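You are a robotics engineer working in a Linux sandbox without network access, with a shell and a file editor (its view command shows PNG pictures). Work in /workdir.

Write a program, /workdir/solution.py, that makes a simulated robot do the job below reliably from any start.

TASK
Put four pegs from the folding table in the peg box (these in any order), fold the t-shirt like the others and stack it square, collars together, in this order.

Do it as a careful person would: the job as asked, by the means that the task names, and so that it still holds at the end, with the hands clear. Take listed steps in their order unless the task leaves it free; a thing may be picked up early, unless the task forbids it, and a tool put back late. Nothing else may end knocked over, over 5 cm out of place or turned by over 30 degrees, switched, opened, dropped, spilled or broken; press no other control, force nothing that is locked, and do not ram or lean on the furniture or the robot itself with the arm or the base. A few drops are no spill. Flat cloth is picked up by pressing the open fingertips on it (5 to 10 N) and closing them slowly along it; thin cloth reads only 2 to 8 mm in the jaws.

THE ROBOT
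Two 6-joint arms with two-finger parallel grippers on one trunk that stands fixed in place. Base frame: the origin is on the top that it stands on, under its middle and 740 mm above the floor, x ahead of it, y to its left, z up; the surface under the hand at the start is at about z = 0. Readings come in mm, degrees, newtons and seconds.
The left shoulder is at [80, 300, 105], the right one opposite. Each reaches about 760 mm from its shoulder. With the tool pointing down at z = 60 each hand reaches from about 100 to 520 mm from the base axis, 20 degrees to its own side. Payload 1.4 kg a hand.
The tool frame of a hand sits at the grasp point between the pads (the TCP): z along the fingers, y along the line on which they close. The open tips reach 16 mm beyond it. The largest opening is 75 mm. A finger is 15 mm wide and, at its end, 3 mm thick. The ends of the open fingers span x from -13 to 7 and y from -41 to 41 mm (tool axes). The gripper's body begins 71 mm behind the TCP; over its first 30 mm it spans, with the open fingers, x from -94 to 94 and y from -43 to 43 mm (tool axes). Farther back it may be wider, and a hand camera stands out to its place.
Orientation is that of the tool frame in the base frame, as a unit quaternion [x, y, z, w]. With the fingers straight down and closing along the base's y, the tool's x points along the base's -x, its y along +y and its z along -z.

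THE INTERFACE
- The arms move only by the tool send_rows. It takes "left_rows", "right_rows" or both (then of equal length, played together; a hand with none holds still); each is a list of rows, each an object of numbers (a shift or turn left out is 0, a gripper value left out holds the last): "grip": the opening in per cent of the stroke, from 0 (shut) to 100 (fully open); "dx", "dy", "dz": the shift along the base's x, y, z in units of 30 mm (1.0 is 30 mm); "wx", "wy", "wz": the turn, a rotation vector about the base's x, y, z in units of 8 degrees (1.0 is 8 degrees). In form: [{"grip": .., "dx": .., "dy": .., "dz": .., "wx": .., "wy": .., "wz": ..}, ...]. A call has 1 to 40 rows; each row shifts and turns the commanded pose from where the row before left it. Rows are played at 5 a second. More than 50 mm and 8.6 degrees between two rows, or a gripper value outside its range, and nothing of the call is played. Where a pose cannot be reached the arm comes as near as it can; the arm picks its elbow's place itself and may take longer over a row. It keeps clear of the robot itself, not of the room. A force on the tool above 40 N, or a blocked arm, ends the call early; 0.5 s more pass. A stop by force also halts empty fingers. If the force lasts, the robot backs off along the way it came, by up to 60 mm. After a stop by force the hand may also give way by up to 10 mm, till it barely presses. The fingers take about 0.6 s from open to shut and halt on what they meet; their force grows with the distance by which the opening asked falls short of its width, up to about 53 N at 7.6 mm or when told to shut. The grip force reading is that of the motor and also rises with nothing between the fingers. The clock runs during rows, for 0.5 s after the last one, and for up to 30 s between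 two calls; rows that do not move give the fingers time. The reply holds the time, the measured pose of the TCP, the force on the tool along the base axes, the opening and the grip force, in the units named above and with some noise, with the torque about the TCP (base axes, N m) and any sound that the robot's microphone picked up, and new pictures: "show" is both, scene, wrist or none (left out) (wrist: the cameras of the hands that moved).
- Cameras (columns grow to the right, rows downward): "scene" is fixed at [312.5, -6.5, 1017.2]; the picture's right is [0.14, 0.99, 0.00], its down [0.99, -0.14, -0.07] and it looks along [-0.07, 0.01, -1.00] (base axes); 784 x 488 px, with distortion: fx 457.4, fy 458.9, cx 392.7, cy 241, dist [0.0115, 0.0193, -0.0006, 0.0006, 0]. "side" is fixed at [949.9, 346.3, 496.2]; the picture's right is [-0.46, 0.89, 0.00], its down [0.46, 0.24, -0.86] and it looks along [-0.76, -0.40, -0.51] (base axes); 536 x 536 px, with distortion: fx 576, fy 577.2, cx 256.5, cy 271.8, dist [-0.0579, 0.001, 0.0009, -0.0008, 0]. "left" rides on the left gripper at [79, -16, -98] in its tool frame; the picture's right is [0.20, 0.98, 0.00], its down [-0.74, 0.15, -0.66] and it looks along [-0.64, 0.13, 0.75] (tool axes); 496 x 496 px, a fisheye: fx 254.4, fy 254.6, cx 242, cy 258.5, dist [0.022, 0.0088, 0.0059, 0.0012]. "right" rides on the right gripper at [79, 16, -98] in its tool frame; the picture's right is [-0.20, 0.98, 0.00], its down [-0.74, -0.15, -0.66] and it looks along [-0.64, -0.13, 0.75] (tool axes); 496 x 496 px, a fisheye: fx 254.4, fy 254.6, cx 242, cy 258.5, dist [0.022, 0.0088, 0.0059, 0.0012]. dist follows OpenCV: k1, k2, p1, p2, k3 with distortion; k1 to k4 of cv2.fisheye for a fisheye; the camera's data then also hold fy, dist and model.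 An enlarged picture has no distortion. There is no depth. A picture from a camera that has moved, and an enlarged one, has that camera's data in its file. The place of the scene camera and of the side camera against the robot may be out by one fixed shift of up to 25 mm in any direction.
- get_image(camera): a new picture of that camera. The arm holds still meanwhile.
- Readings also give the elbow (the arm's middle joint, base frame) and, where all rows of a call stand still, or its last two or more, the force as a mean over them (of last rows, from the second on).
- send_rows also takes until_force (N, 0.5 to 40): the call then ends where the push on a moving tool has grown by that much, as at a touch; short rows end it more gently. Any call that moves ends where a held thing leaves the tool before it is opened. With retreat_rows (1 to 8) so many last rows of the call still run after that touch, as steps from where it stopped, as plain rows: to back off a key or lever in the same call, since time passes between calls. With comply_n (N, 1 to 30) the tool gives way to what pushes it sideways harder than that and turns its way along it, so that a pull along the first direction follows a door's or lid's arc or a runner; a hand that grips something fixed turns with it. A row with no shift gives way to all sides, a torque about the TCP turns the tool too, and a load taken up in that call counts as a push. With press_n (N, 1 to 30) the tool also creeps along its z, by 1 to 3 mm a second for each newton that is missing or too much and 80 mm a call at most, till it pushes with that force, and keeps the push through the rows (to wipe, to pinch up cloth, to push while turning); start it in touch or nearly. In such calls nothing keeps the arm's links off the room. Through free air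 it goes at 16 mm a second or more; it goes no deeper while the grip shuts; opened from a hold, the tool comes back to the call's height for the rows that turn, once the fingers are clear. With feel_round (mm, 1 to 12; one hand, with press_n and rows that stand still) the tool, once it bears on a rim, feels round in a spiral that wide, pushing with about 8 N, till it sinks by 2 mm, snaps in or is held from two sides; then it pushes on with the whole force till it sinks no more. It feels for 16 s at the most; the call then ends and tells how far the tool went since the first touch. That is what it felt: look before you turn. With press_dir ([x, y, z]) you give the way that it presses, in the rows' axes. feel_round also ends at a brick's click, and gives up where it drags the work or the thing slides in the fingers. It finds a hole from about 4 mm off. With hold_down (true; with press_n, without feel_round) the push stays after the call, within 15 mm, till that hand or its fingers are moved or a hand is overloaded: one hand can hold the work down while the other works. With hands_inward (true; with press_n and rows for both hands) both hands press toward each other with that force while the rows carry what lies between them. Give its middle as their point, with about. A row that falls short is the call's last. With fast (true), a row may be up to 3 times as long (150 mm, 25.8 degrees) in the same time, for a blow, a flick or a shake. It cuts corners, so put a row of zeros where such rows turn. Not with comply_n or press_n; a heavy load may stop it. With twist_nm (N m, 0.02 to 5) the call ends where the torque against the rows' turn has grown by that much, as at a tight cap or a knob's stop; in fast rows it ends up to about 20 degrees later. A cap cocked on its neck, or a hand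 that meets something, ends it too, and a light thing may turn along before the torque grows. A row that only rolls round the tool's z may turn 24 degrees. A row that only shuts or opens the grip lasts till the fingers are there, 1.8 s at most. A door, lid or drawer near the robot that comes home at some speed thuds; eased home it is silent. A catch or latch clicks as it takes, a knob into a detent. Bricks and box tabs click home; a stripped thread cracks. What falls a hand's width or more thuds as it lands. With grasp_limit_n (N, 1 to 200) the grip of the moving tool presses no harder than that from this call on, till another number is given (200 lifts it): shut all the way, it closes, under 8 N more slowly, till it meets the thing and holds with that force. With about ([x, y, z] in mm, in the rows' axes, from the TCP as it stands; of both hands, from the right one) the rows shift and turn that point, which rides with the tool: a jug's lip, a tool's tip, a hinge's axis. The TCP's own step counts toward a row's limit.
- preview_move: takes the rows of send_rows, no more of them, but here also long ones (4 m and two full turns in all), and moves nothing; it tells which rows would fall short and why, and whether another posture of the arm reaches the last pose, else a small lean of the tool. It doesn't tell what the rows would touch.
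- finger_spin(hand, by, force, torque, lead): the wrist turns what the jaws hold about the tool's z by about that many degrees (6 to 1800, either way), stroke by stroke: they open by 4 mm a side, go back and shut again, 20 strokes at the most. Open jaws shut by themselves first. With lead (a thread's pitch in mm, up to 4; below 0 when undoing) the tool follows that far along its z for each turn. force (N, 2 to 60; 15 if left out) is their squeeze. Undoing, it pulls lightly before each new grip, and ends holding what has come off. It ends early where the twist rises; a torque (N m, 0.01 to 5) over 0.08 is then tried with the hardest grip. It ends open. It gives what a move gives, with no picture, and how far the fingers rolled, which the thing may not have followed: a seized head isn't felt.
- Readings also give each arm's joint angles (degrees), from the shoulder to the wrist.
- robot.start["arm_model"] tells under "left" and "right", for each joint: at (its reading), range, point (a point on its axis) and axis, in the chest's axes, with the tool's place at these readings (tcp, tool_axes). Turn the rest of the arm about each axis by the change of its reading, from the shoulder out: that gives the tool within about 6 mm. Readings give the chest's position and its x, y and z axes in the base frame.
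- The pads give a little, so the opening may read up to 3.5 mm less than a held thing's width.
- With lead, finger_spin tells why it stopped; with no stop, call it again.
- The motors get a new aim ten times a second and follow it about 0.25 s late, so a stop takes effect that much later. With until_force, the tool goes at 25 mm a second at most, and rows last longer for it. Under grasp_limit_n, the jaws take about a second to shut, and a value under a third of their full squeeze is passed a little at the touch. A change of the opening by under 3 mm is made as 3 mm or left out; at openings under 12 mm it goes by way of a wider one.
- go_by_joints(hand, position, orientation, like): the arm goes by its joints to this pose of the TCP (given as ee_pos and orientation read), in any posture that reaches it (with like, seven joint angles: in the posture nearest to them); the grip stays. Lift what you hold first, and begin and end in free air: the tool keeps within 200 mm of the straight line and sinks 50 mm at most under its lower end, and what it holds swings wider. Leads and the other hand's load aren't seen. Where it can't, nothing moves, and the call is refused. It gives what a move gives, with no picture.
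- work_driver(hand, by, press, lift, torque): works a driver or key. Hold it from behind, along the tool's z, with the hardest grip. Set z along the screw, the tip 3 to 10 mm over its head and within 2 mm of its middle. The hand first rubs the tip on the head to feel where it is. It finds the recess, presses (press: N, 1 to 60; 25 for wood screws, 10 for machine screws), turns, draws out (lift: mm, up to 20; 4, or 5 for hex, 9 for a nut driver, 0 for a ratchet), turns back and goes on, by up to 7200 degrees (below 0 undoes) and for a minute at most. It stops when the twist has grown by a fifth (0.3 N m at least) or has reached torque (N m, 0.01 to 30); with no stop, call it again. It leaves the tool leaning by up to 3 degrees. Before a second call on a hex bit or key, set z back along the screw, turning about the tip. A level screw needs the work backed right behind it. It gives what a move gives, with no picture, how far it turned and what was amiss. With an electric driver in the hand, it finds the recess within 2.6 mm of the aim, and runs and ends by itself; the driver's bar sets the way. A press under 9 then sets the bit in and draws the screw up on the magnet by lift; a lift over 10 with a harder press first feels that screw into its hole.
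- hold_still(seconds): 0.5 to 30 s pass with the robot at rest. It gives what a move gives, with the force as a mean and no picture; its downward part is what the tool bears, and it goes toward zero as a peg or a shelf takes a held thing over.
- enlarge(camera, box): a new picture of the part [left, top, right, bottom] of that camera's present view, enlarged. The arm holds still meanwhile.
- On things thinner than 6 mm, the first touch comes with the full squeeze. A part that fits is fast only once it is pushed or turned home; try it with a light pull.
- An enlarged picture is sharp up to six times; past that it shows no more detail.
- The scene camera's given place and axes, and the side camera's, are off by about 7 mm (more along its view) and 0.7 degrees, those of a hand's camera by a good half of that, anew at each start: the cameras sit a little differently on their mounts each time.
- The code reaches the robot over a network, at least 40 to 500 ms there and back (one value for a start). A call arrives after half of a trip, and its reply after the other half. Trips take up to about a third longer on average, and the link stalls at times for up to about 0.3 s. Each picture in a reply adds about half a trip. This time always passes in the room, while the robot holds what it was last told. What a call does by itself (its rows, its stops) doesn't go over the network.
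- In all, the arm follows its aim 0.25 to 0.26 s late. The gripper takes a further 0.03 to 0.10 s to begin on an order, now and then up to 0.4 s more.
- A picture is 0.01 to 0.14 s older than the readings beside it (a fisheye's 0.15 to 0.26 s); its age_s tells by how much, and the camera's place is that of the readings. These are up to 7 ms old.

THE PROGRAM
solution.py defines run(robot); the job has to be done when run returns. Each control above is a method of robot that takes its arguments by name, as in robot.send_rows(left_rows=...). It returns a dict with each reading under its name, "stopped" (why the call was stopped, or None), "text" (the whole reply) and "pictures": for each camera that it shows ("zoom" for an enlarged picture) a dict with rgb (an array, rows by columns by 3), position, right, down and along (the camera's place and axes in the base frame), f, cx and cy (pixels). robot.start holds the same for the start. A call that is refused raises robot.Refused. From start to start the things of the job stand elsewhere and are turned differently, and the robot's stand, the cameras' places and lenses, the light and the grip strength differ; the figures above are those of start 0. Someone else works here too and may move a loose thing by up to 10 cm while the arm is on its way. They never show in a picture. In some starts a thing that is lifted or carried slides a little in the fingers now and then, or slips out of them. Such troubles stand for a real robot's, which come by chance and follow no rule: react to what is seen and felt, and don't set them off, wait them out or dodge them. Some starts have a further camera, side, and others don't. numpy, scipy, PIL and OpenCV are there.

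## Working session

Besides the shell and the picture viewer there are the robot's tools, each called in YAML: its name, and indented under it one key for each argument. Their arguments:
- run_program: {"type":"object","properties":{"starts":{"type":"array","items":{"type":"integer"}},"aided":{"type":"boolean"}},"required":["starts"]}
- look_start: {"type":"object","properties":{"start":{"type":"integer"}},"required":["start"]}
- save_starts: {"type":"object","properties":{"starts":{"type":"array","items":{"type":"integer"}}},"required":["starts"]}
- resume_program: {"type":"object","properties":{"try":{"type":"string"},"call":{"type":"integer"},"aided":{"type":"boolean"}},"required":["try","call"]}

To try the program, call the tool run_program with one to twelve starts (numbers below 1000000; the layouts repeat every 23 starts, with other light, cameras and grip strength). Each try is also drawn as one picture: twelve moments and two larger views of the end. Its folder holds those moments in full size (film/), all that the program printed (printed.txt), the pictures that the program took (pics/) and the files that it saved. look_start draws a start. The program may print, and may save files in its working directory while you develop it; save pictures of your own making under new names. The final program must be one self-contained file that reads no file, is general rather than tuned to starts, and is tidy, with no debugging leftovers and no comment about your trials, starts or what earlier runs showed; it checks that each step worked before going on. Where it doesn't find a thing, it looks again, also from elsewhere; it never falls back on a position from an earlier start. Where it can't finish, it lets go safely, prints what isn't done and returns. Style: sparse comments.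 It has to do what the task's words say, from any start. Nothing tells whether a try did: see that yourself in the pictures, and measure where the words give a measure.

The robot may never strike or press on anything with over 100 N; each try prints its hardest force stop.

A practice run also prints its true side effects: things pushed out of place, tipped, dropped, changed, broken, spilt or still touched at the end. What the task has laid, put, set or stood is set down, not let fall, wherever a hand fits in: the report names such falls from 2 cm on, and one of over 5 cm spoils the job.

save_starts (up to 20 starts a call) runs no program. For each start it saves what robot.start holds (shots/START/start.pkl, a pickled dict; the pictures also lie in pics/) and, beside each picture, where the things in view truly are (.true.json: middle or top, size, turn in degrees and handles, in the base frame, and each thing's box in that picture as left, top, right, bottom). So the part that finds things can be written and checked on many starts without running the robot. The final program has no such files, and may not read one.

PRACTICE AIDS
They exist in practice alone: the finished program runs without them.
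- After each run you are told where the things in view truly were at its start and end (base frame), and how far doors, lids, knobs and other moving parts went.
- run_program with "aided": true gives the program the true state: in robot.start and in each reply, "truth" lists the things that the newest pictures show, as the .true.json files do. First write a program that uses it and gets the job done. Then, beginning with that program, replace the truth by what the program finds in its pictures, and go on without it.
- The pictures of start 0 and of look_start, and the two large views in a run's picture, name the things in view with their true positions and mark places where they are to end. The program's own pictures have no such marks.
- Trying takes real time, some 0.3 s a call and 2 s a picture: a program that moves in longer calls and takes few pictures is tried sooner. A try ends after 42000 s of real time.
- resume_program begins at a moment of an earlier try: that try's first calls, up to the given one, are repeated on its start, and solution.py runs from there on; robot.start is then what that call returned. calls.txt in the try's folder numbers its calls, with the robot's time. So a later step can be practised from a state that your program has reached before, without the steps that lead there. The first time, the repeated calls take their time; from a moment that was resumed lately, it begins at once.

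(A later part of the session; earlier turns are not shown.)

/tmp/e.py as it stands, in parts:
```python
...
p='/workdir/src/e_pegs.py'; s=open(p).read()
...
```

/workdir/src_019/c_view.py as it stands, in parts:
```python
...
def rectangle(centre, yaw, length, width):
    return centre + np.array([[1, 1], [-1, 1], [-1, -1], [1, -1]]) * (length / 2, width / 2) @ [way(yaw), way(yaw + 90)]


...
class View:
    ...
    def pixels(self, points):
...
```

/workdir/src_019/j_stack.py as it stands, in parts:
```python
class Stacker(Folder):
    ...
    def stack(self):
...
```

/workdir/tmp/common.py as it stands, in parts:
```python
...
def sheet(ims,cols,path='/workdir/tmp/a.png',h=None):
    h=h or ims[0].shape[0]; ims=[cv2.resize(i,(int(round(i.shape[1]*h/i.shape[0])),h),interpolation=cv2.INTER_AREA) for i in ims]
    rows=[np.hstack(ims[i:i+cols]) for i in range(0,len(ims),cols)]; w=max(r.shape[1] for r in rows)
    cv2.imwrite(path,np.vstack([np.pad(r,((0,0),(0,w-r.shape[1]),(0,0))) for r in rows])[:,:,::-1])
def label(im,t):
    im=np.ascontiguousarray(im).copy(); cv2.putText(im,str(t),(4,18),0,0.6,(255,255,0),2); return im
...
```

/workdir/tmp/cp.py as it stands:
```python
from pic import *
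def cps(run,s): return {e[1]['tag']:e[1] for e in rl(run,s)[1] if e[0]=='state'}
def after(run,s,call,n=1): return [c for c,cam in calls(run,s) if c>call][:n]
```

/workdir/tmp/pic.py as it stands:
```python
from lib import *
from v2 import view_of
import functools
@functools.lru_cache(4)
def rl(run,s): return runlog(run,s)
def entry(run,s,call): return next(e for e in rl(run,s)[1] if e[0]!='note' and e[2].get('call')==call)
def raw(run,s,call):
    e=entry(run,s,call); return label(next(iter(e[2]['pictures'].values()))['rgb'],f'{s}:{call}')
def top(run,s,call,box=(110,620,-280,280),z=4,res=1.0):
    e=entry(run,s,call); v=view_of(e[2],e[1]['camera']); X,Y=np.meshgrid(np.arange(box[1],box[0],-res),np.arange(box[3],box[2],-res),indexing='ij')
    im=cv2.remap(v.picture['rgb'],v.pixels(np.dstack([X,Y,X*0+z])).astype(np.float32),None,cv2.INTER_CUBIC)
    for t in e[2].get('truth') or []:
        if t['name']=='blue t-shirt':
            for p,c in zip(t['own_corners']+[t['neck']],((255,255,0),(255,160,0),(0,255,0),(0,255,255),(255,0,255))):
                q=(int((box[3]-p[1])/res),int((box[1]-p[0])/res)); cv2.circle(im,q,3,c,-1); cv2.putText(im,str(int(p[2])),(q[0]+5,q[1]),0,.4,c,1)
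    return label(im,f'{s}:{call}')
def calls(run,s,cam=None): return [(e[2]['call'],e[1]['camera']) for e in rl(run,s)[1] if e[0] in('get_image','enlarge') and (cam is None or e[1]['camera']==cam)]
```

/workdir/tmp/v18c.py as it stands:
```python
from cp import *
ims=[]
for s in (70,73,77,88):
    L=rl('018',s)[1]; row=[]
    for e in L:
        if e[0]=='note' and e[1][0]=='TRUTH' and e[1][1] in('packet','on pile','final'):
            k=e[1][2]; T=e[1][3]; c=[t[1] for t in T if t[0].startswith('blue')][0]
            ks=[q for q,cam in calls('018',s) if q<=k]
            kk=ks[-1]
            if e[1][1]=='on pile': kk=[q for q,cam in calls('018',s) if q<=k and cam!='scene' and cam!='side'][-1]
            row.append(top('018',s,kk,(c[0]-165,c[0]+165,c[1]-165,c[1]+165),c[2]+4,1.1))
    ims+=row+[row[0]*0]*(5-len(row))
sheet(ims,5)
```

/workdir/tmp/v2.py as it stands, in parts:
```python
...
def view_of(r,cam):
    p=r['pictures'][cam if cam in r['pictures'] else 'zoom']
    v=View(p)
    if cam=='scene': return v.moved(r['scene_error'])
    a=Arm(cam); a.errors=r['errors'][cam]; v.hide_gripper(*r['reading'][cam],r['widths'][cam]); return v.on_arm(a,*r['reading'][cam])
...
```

View /workdir/tmp/a1.png

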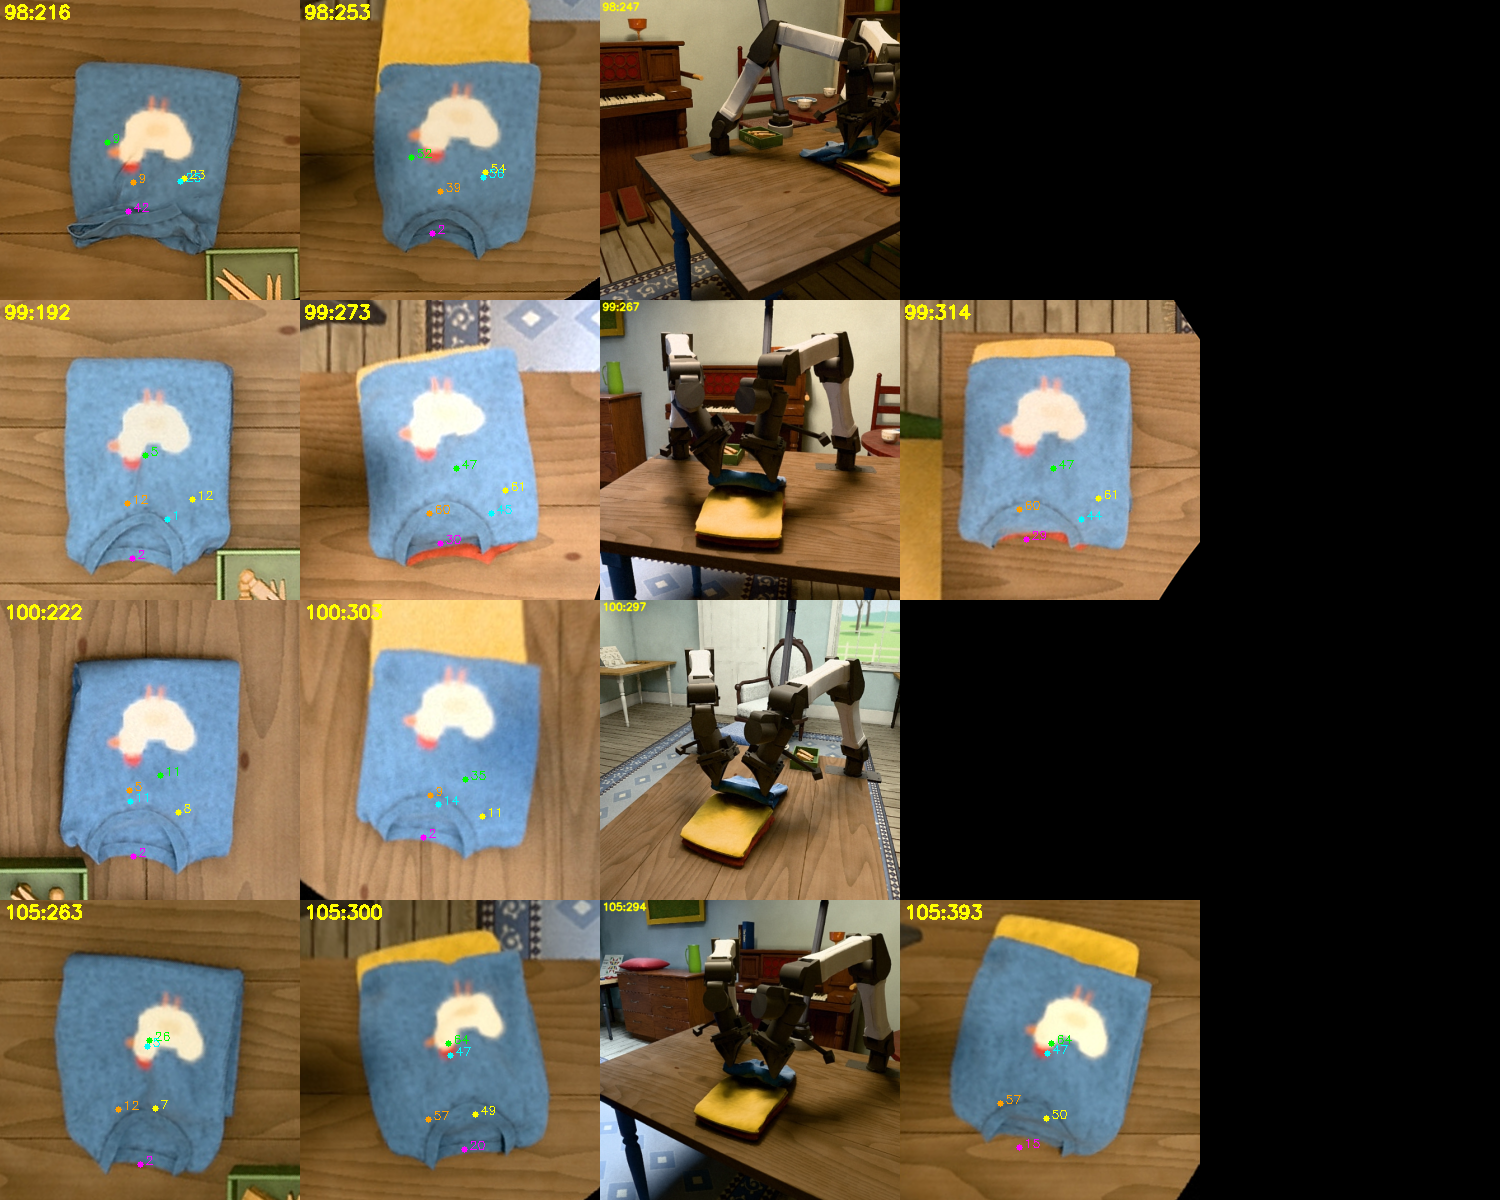

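View /workdir/tmp/a.png

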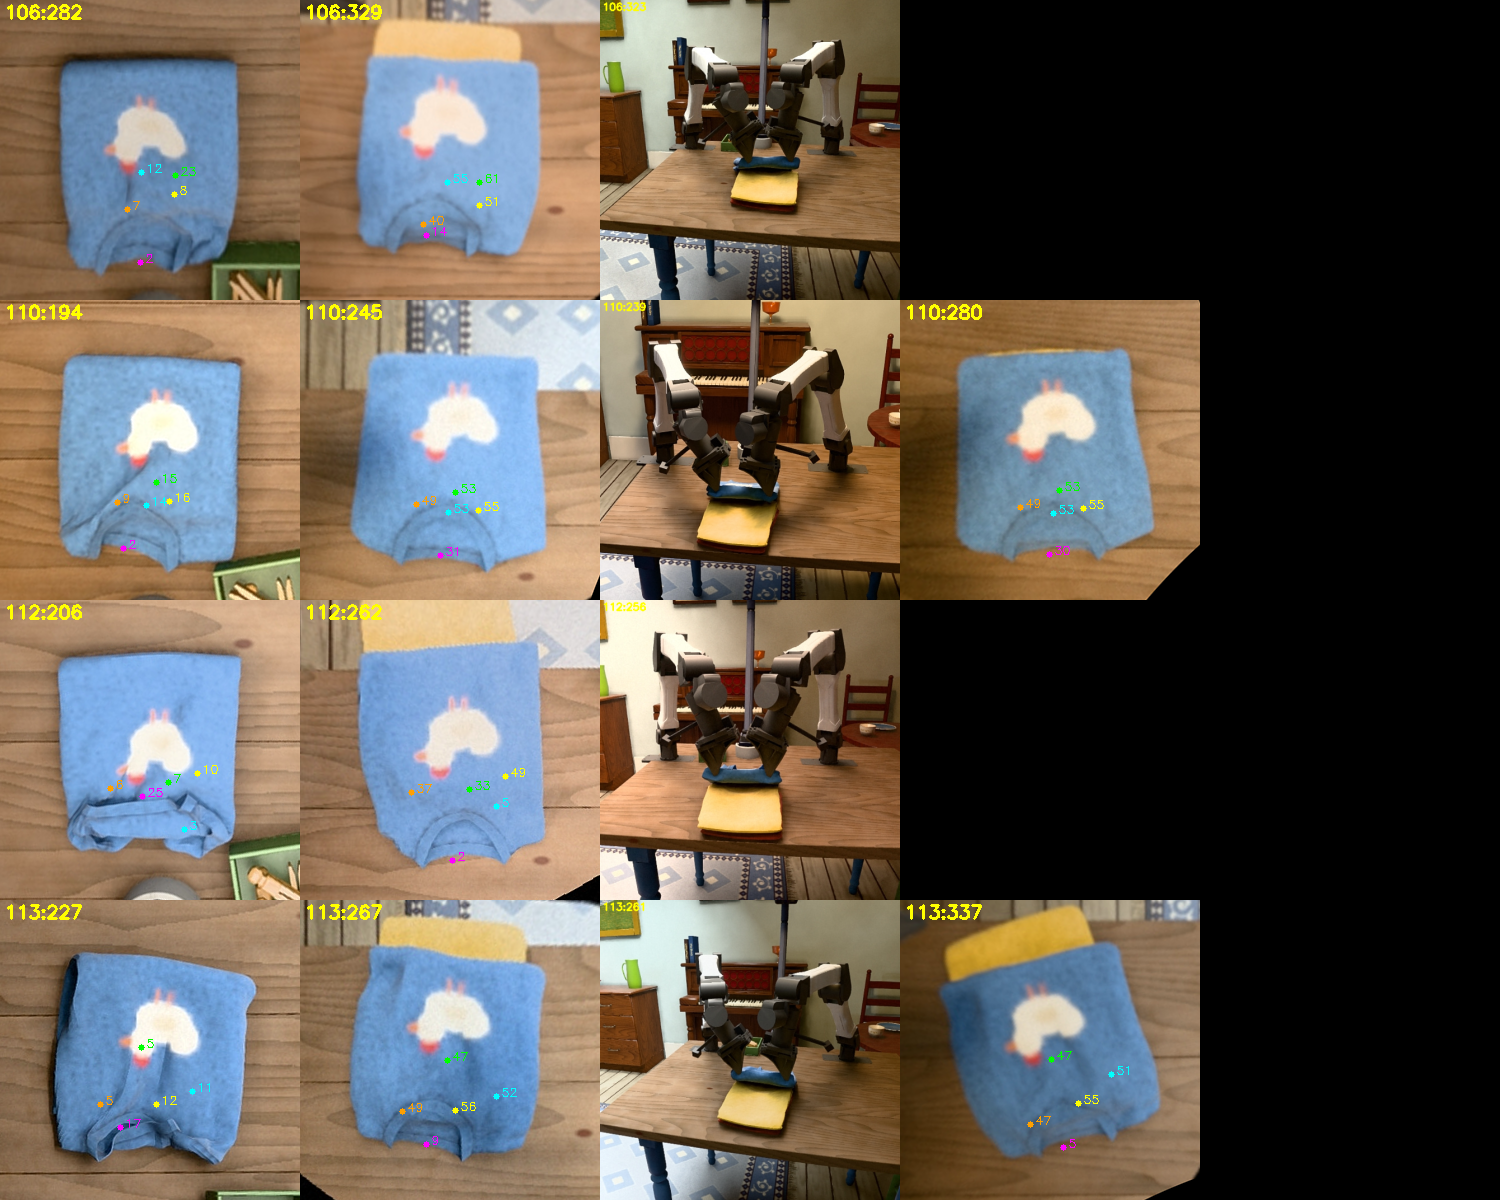

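```bash
cd /workdir; ls runs/020_start73; cat runs/020_start73/printed.txt; tail -3 runs/020_start73/calls.txt | cut -c1-200; grep CHECKPOINT runs/018_start73/log.txt; ls -la --time-style=full-iso runs/020_start73 runs/018_start73 | cut -c25-; grep -A22 "CHECKPOINT slid" runs/019_start100/log.txt | cut -c1-230; sed -n '/def transfer/,/def misfit/p' src_018/j_stack.py
```

```text
calls.txt
film
film.png
log.txt
pics
printed.txt
solution.py
09:54:22
4 7.1 s get_image
5 12.6 s send_rows
6 12.8 s get_image
CHECKPOINT heap 106 1011
CHECKPOINT spread 175 3692
CHECKPOINT strip 191 4144
CHECKPOINT packet 202 4478
CHECKPOINT slid 251 4824
CHECKPOINT stacked 288 5733
CHECKPOINT final 339 6458


nt     4096 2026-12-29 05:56:48.002870468 +0000 .
nt     4096 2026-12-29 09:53:50.547360639 +0000 ..
nt     7434 1970-01-01 00:00:00.000000000 +0000 calls.txt
nt     4096 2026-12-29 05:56:47.906870465 +0000 film
nt  1796304 1970-01-01 00:00:00.000000000 +0000 film.png
nt 14553085 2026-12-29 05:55:26.746867668 +0000 log.pkl
nt    43370 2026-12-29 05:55:26.246867651 +0000 log.txt
nt     4096 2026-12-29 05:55:26.215542511 +0000 pics
nt        0 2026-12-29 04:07:31.039090281 +0000 printed.txt
nt   108000 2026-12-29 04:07:29.653174215 +0000 solution.py



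nt    4096 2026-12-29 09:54:35.087362174 +0000 .
nt    4096 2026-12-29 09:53:50.547360639 +0000 ..
nt     110 1970-01-01 00:00:00.000000000 +0000 calls.txt
nt    4096 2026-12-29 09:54:35.075362174 +0000 film
nt 1309649 1970-01-01 00:00:00.000000000 +0000 film.png
nt      15 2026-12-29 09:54:22.656522054 +0000 log.txt
nt    4096 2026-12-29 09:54:22.607532338 +0000 pics
nt       9 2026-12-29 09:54:22.656522054 +0000 printed.txt
nt  113250 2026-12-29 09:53:50.561014339 +0000 solution.py
CHECKPOINT slid 289 6688
  #290 t=None +4s enlarge scene  1.29 times; it has an f, cx and cy of its own
  # shirt [[153, -33, 8], [177, 21, 5], [194, -14, 11], [165, 19, 11]] [105.0, 16.0, 2.0] 0.28
mask
packet [[206.9, -4.3], -2.31] [228.4, 190.6] 7.45 0.95 [3.2, -2.7, -0.3]
try 34.48 [17.3, 17.19]
  #291 t=None +8s preview_move   every row is in reach
pinch {'left': [302.1, 67.4, 17.1, -92.3, -1.0, -24.0], 'right': [302.3, -84.9, 17.1, 87.7, 1.0, 24.0]}
  #292 t=None +1s preview_move   every row is in reach
  #293 t=651.5 +10s send_rows 14 l[299, 68, 79] w35.1 F[0, -1, 3] r[302, -83, 77] w35.1 F[3, 0, 2]
  #294 t=653.2 +33s send_rows 5 l[301, 64, 26] w35.1 F[0, 1, 10] r[304, -82, 23] w35.1 F[0, -1, 9]
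lacking 0 {'left': 0.0, 'right': 0.0} {'left': [-1.1, -3.3, 9.2], 'right': [1.4, 2.8, 6.3]}
  #295 t=654.8 +60s send_rows 5 l[296, 59, 27] w6.2 F[2, 1, 9] r[301, -80, 23] w7.3 F[2, -2, 7]
  #296 t=657.7 +121s send_rows 11 l[418, 52, 92] w4.9 F[-10, 3, -4] r[415, -96, 92] w7.3 F[-6, -2, -2]
  #297 t=None +18s get_image side 
  # shirt [[280, -47, 7], [308, 8, 5], [324, -29, 12], [297, 7, 10]] [239.0, 9.0, 2.0] 0.24
  #298 t=660.5 +257s send_rows 10 l[575, 32, 76] w4.9 F[-4, 2, 0] r[570, -114, 69] w7.3 F[4, 2, 2]
laid {'left': [-9.7, -2.0, 6.5], 'right': [-5.3, 1.2, 0.1]}
  #299 t=662.6 +159s send_rows 6 l[588, 33, 123] w25.9 F[-11, 4, -4] r[585, -116, 125] w26.2 F[6, 2, 1]
  #300 t=666.6 +19s send_rows 16 l[109, 592, 204] w25.9 F[0, 3, 1] r[114, -589, 202] w26.2 F[1, -2, 0]
  #301 t=None +4s enlarge scene  1.29 times; it has an f, cx and cy of its own
  # shirt [[424, -71, 11], [447, -14, 9], [465, -52, 35], [437, -22, 14]] [401.0, -6.0, 2.0] 0.26
mask
    def transfer(self, mask, packet, goal):
        """Hangs the packet from its fold, lowers its collar end before the pile and draws it onto the top."""
        source, long = packet.frame, packet.size[0]
        base, half = self.bench.ground(source.origin), self.pile.length / 2

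        def creep(w):
            return 14 * closing_way(w, -source.axes[0])

        def course(hand, w):
            held = w + np.r_[creep(w) + 15 * attitude(w)[:2, 2], 0, 0, 0, 0]
            s = source.of(held[:2])[0]
            stations = [(source, s, base + 40), (source, s - 30, base + 155), (source, s - 60, base + long + 40),
                        (goal, -half - 20, PILE_TOP + long), (goal, -half - 15, PILE_TOP + long - 40),
                        (goal, -10, PILE_TOP + 90), (goal, s - 25, PILE_TOP + 30), (goal, s, PILE_TOP + 10)]
            return [self.station(hand, held, source, *station) for station in stations]

        paths = self.choose(self.end_pinches(mask, source, 0, 16, 64, base), course)
        if paths is None:
            self.miss('the pile is out of reach')
        self.pinch(paths, {h: creep(path[1]) for h, path in paths.items()})
        self.carry({h: path[2:6] for h, path in paths.items()}, [130, 200, 220, 200])
        snap(self)  # dev
        self.carry({h: path[6:] for h, path in paths.items()}, [120, 170, 150, 90], rest=1)
        note('laid', {h: self.rig.pos(h) - p[-1][:3] for h, p in paths.items()})  # dev
        self.let_go(paths, dict.fromkeys(paths, 9 * goal.axes[0]))

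    def misfit(self, packet):
```

```bash
cd /workdir/tmp; cat > v19b.py <<'E'
from cp import *
ims=[]
for s in (92,93,95,96,98,100,110,112):
    sd=[q for q,cam in calls('019',s) if cam=='side'][0]
    e=entry('019',s,sd); p=e[2]['pictures']['side']; v=view_of(e[2],'side')
    c=(np.array(e[2]['left_ee_pos'])+e[2]['right_ee_pos'])/2; c[2]=30
    u,w=v.pixels(c[None])[0].astype(int)
    im=np.pad(p['rgb'],((150,150),(150,150),(0,0)))[w+50:w+250,u+20:u+280]
    ims.append(label(cv2.resize(im,None,fx=1.45,fy=1.45,interpolation=cv2.INTER_CUBIC),s))
    print(s,e[2]['left_width'],e[2]['right_width'],[(t['name'][:10],t['centre']) for t in e[2]['truth'] if 'shirt' in t['name']])
sheet(ims,4)
E
python3 v19b.py; cat v18d.py
```

```text
from cp import *
ims=[]
for s in (70,73,77,88):
    ks=calls('018',s,'side'); c=cps('018',s)['slid']['call']; print(s,ks,c)
    for k,_ in ks:
        if k>c: ims.append(raw('018',s,k))
sheet(ims[:6],3,h=500)Traceback (most recent call last):
  File "/workdir/tmp/v19b.py", line 5, in <module>
    e=entry('019',s,sd); p=e[2]['pictures']['side']; v=view_of(e[2],'side')
                                                       ~~~~~~~^^^^^^^^^^^^^
  File "/workdir/tmp/v2.py", line 6, in view_of
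    a=Arm(cam); a.errors=r['errors'][cam]; v.hide_gripper(*r['reading'][cam],r['widths'][cam]); return v.on_arm(a,*r['reading'][cam])
  File "/workdir/src/a_kin.py", line 115, in __init__
    self.side = SIDE[hand]
                ~~~~^^^^^^
KeyError: 'side'
```

View /workdir/tmp/a.png

```text
The path /workdir/tmp/a.png does not exist. Please provide a valid path.
```

```bash
cd /workdir/tmp; sed -i "s/v=view_of(e\[2\],'side')/v=View(p)/" v19b.py; python3 v19b.py; cp a.png a1.png; python3 v18d.py; cp a.png a2.png; python3 v18c.py
```

```text
70 [(231, 'side'), (247, 'side')] 223
73 [(258, 'side'), (274, 'side')] 251
77 [(288, 'side'), (304, 'side'), (320, 'side')] 280
88 [(265, 'side'), (278, 'side'), (291, 'side')] 258Traceback (most recent call last):
  File "/workdir/tmp/v19b.py", line 6, in <module>
    c=(np.array(e[2]['left_ee_pos'])+e[2]['right_ee_pos'])/2; c[2]=30
                ~~~~^^^^^^^^^^^^^^^
KeyError: 'left_ee_pos'
cp: cannot stat 'a.png': No such file or directory
```

View /workdir/tmp/a1.png

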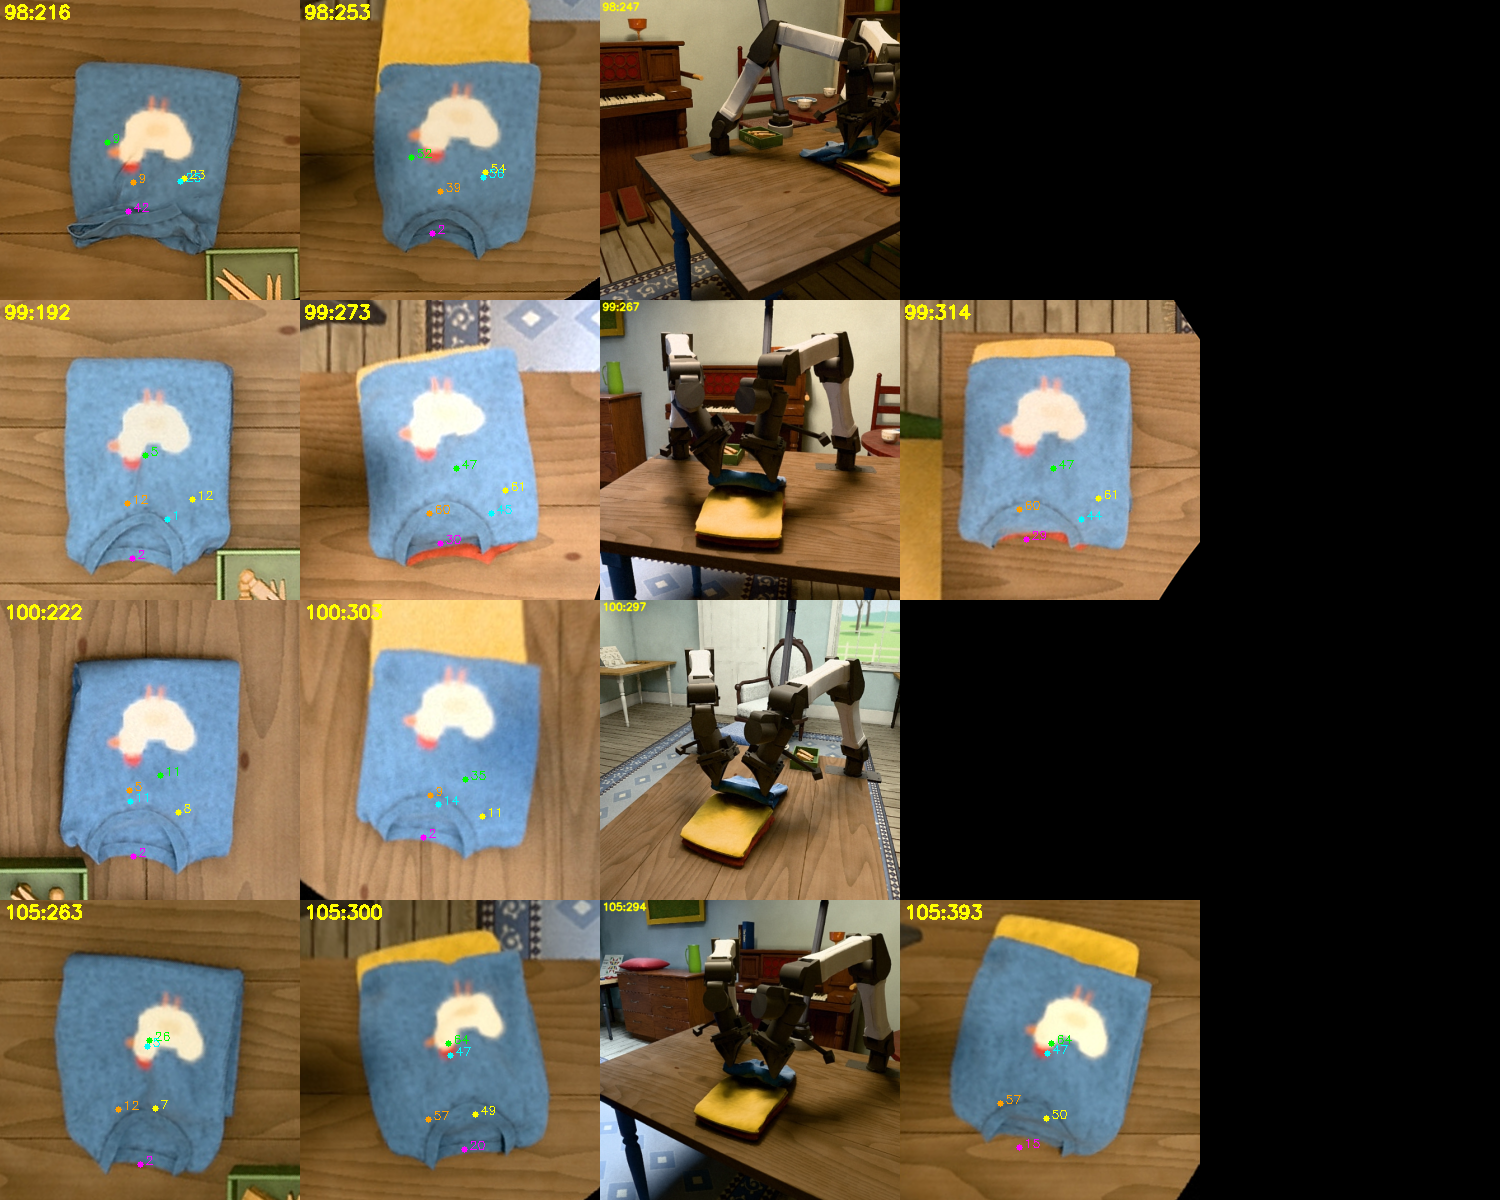

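View /workdir/tmp/a2.png

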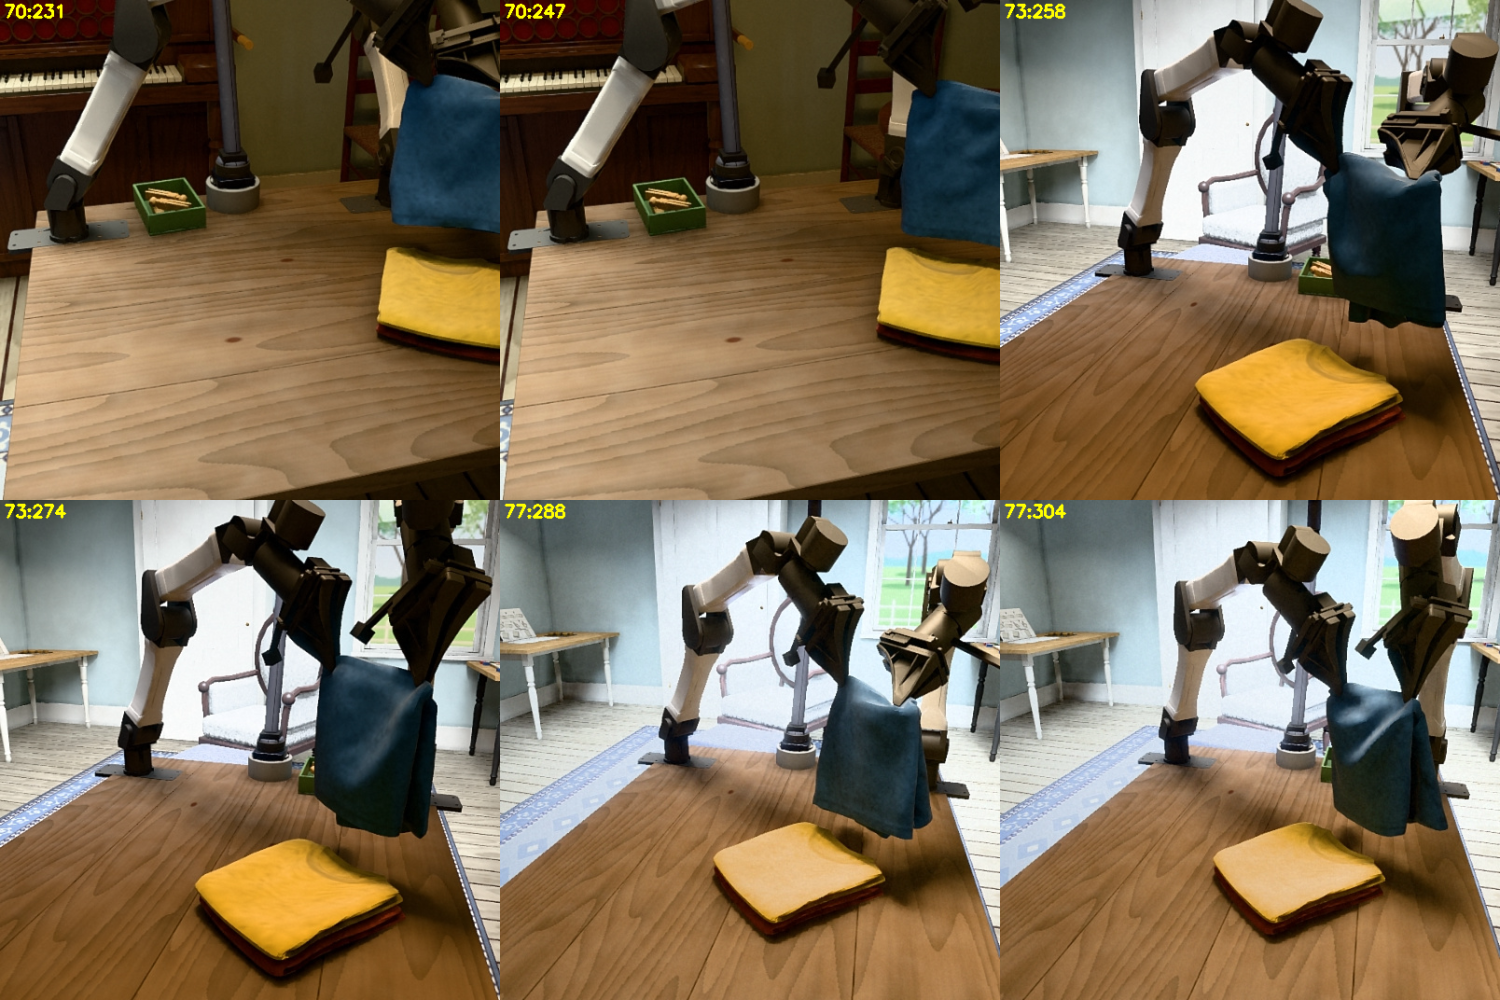

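View /workdir/tmp/a.png

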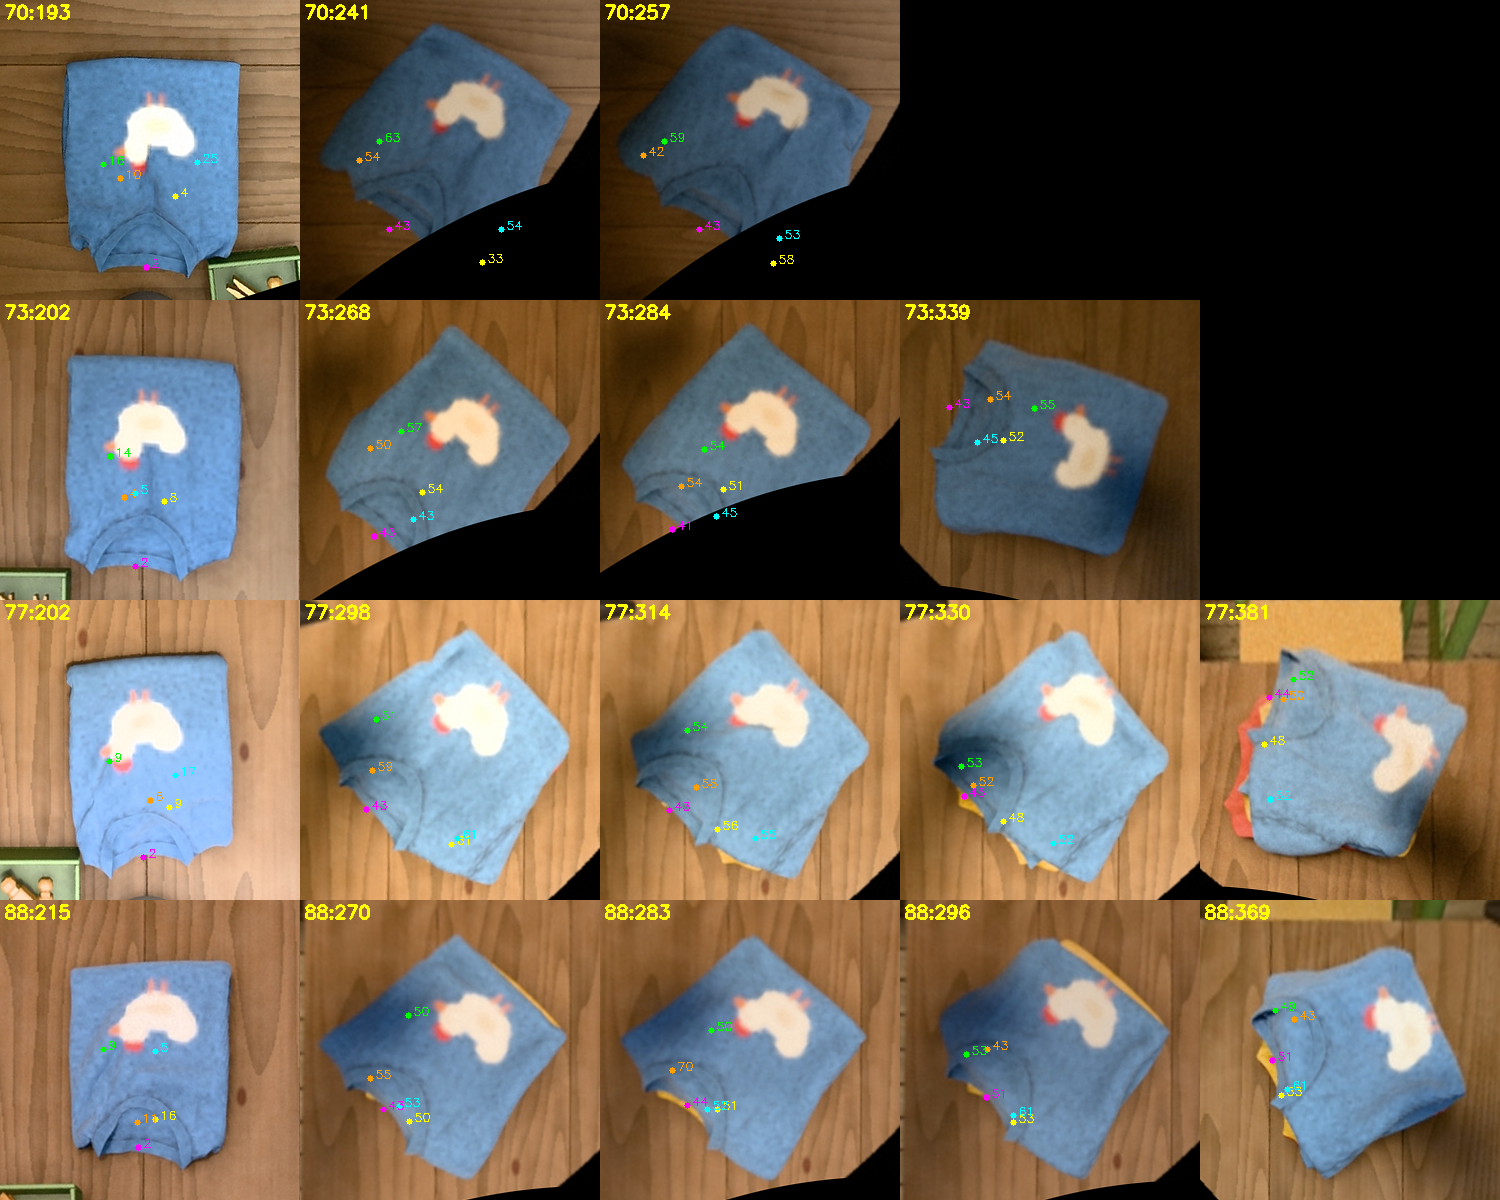

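```bash
cd /workdir/tmp; sed -i "s/c=(np.array(e\[2\]\['left_ee_pos'\])+e\[2\]\['right_ee_pos'\])\/2/c=(e[2]['reading']['left'][0]+e[2]['reading']['right'][0])\/2/; s/e\[2\]\['left_width'\],e\[2\]\['right_width'\]/e[2]['widths'],np.round(c)/; s/(92,93,95,96,98,100,110,112)/(92,93,95,96,98,99,100,105,106,110,112,113)/" v19b.py; python3 v19b.py
```

```text
92 {'left': 5.2, 'right': 6.5} [401.  26.  30.] [('blue t-shi', [325.0, 6.0, 38.0]), ('folded yel', [451.0, 27.0, 31.0]), ('folded red', [440.0, 29.0, 10.0])]
93 {'left': 3.6, 'right': 4.1} [395.  35.  30.] [('blue t-shi', [321.0, 23.0, 32.0]), ('folded yel', [458.0, 26.0, 31.0]), ('folded red', [451.0, 37.0, 10.0])]
95 {'left': 6.4, 'right': 3.4} [427. -47.  30.] [('blue t-shi', [353.0, -27.0, 40.0]), ('folded yel', [479.0, -40.0, 31.0]), ('folded red', [464.0, -38.0, 10.0])]
96 {'left': 7.6, 'right': 4.8} [378. -60.  30.] [('blue t-shi', [312.0, -28.0, 38.0]), ('folded yel', [442.0, -72.0, 31.0]), ('folded red', [428.0, -62.0, 10.0])]
98 {'left': 3.4, 'right': 7.2} [393.   3.  30.] [('blue t-shi', [324.0, -4.0, 35.0]), ('folded yel', [469.0, -1.0, 31.0]), ('folded red', [459.0, 6.0, 10.0])]
99 {'left': 3.5, 'right': 6.7} [409.  10.  30.] [('blue t-shi', [332.0, 7.0, 38.0]), ('folded yel', [465.0, 21.0, 31.0]), ('folded red', [450.0, 23.0, 10.0])]
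100 {'left': 4.9, 'right': 7.3} [417. -22.  30.] [('blue t-shi', [347.0, -15.0, 35.0]), ('folded yel', [489.0, -29.0, 31.0]), ('folded red', [488.0, -15.0, 10.0])]
105 {'left': 4.6, 'right': 5.3} [425.  13.  30.] [('blue t-shi', [355.0, 3.0, 35.0]), ('folded yel', [493.0, 31.0, 31.0]), ('folded red', [480.0, 31.0, 10.0])]
106 {'left': 5.7, 'right': 5.8} [399.  55.  30.] [('blue t-shi', [328.0, 25.0, 38.0]), ('folded yel', [453.0, 42.0, 31.0]), ('folded red', [443.0, 49.0, 10.0])]
110 {'left': 4.9, 'right': 6.3} [397.  14.  30.] [('blue t-shi', [319.0, 4.0, 39.0]), ('folded yel', [443.0, 8.0, 31.0]), ('folded red', [433.0, 16.0, 10.0])]
112 {'left': 5.3, 'right': 5.9} [382.   9.  30.] [('blue t-shi', [306.0, 9.0, 34.0]), ('folded yel', [444.0, 12.0, 31.0]), ('folded red', [431.0, 22.0, 10.0])]
113 {'left': 7.7, 'right': 5.0} [438. -12.  30.] [('blue t-shi', [370.0, -13.0, 38.0]), ('folded yel', [499.0, -18.0, 31.0]), ('folded red', [486.0, -10.0, 10.0])]
```

View /workdir/tmp/a.png

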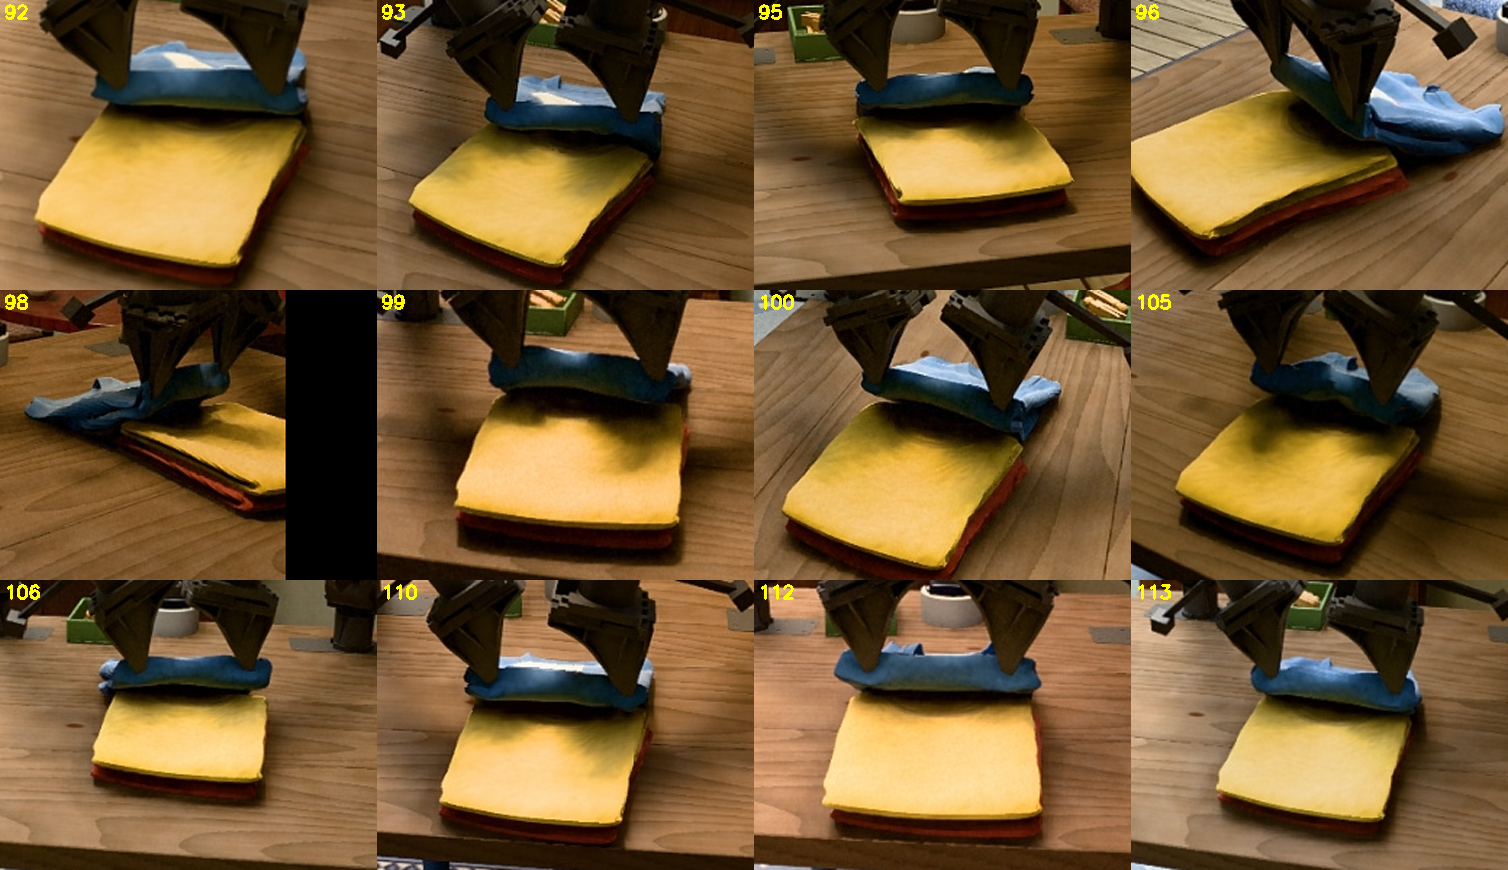

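```bash
cd /workdir/sim; cat > chain.py <<'E'
import numpy as np, sys
# chain dragged over a box; near top edge at (0,42); returns horizontal and vertical load on the box in packet weights
N=24; L=222.; l=L/(N-1); g=9810.
def sim(paths,speed=120.,mu_t=0.55,mu_p=0.9,bend_len=32.,dt=4e-5):
    K=len(paths)
    x=np.zeros((K,N,2)); 
    for k,p in enumerate(paths): x[k,:,0]=p[0][0]-l*np.arange(N)
    x[...,1]=3; v=x*0; anchor=x.copy()
    S=[np.r_[0,np.cumsum(np.linalg.norm(np.diff(p,axis=0),axis=1))] for p in paths]
    T=max(s[-1] for s in S)/speed+0.4; ks=4e7; kb=bend_len**3*g/l**4; kc=2e7
    out=[];acc=np.zeros((K,2));n=int(T/dt); ft=np.zeros((K,N,2,2))
    for i in range(n):
        t=i*dt
        if i%50==0:
            h=np.array([[np.interp(t*speed,s,np.array(p)[:,j]) for j in (0,1)] for s,p in zip(S,paths)]); hv=(h-x[:,0])/(2000*dt)
        d=np.diff(x,axis=1); ln=np.linalg.norm(d,axis=2,keepdims=True); u=d/ln
        f=(ks*(ln-l)+1500*np.sum(np.diff(v,axis=1)*u,2,keepdims=True))*u
        a=np.zeros_like(x); a[:,:-1]+=f; a[:,1:]-=f
        c=kb*(x[:,2:]-2*x[:,1:-1]+x[:,:-2])+60*(v[:,2:]-2*v[:,1:-1]+v[:,:-2]); a[:,1:-1]+=2*c; a[:,2:]-=c; a[:,:-2]-=c
        a[...,1]-=g; a-=3*v
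        for j,mu in enumerate((mu_t,mu_p)):
            if j==0: pen=3-x[...,1]; nn=np.zeros_like(x); nn[...,1]=1
            else:
                q=np.stack([np.minimum(x[...,0]-12,0),np.maximum(x[...,1]-30,0)],-1); r=np.linalg.norm(q,axis=2)+1e-9; pen=15-r; nn=q/r[...,None]
            fn=np.maximum(0,kc*pen-1500*np.sum(v*nn,2))*(pen>0); tt=np.stack([nn[...,1],-nn[...,0]],-1)
            fr=np.clip(-8000*np.sum(v*tt,2),-mu*fn,mu*fn); F=fn[...,None]*nn+fr[...,None]*tt; a+=F
            if j: acc-=F.sum(1)/(N*g)
        v+=a*dt; v[:,0]=hv; x+=v*dt
        if i%2500==2499: out.append((acc/2500,x.copy())); acc=np.zeros((K,2))
    return out
if __name__=='__main__':
    P={'019':[(-40,3),(-32,62),(30,62),(80,55),(130,52),(195,52),(218,48)],
       'C':[(-40,3),(-32,70),(40,100),(115,112),(175,80),(218,48)],
       'B':[(-40,3),(-32,70),(30,115),(95,142),(165,105),(218,48)],
       'A':[(-40,3),(-32,80),(10,135),(60,172),(150,120),(218,48)],
       'A2':[(-40,3),(-32,80),(10,135),(80,175),(130,150),(185,90),(218,48)]}
    out=sim(list(P.values()))
    import cv2
    im=np.full((260*len(P)//2+260,1100,3),255,np.uint8)
    for k,name in enumerate(P):
        F=np.array([o[0][k] for o in out]); X=np.array([o[1][k] for o in out])
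        ratio=F[:,0]/(1-F[:,1])
        print(name,'peak Fx %.2f ratio %.2f at x=%d'%(F[:,0].max(),ratio.max(),X[ratio.argmax(),0,0]),'tail',X[-1,-1].round(),np.round(ratio[8::2],2))
        o=np.array([290+550*(k%2),250+260*(k//2)])
        cv2.rectangle(im,tuple(o+(0,-42)),tuple(o+(220,0)),(0,200,255),-1)
        for xx in X[::3]: cv2.polylines(im,[(xx*(1,-1)+o).astype(np.int32)],False,(200,80,0),1,cv2.LINE_AA)
        cv2.putText(im,name,tuple(o+(-250,-200)),0,.8,(0,0,0),2)
    cv2.imwrite('/workdir/tmp/a.png',im)
E
time python3 chain.py
```

```text
019 peak Fx 1.30 ratio 0.74 at x=186 tail [-4. 43.] [0.   0.22 0.59 0.65 0.66 0.61 0.61 0.63 0.49 0.41 0.38 0.18 0.03 0.
 0.  ]
C peak Fx 1.03 ratio 0.73 at x=175 tail [-4. 43.] [0.   0.   0.09 0.3  0.44 0.53 0.53 0.59 0.73 0.44 0.45 0.4  0.25 0.04
 0.01]
B peak Fx 0.84 ratio 0.65 at x=170 tail [-4. 43.] [0.   0.   0.   0.05 0.27 0.42 0.45 0.49 0.57 0.56 0.49 0.41 0.4  0.28
 0.06]
A peak Fx 0.85 ratio 0.68 at x=167 tail [-4. 43.] [0.   0.   0.   0.   0.08 0.17 0.27 0.29 0.44 0.53 0.68 0.5  0.39 0.41
 0.39]
A2 peak Fx 0.84 ratio 0.78 at x=151 tail [-4. 43.] [0.   0.   0.   0.   0.05 0.15 0.22 0.42 0.4  0.78 0.51 0.45 0.44 0.4
 0.4 ]
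real	0m56.215s
user	0m51.263s
sys	0m0.116s
```

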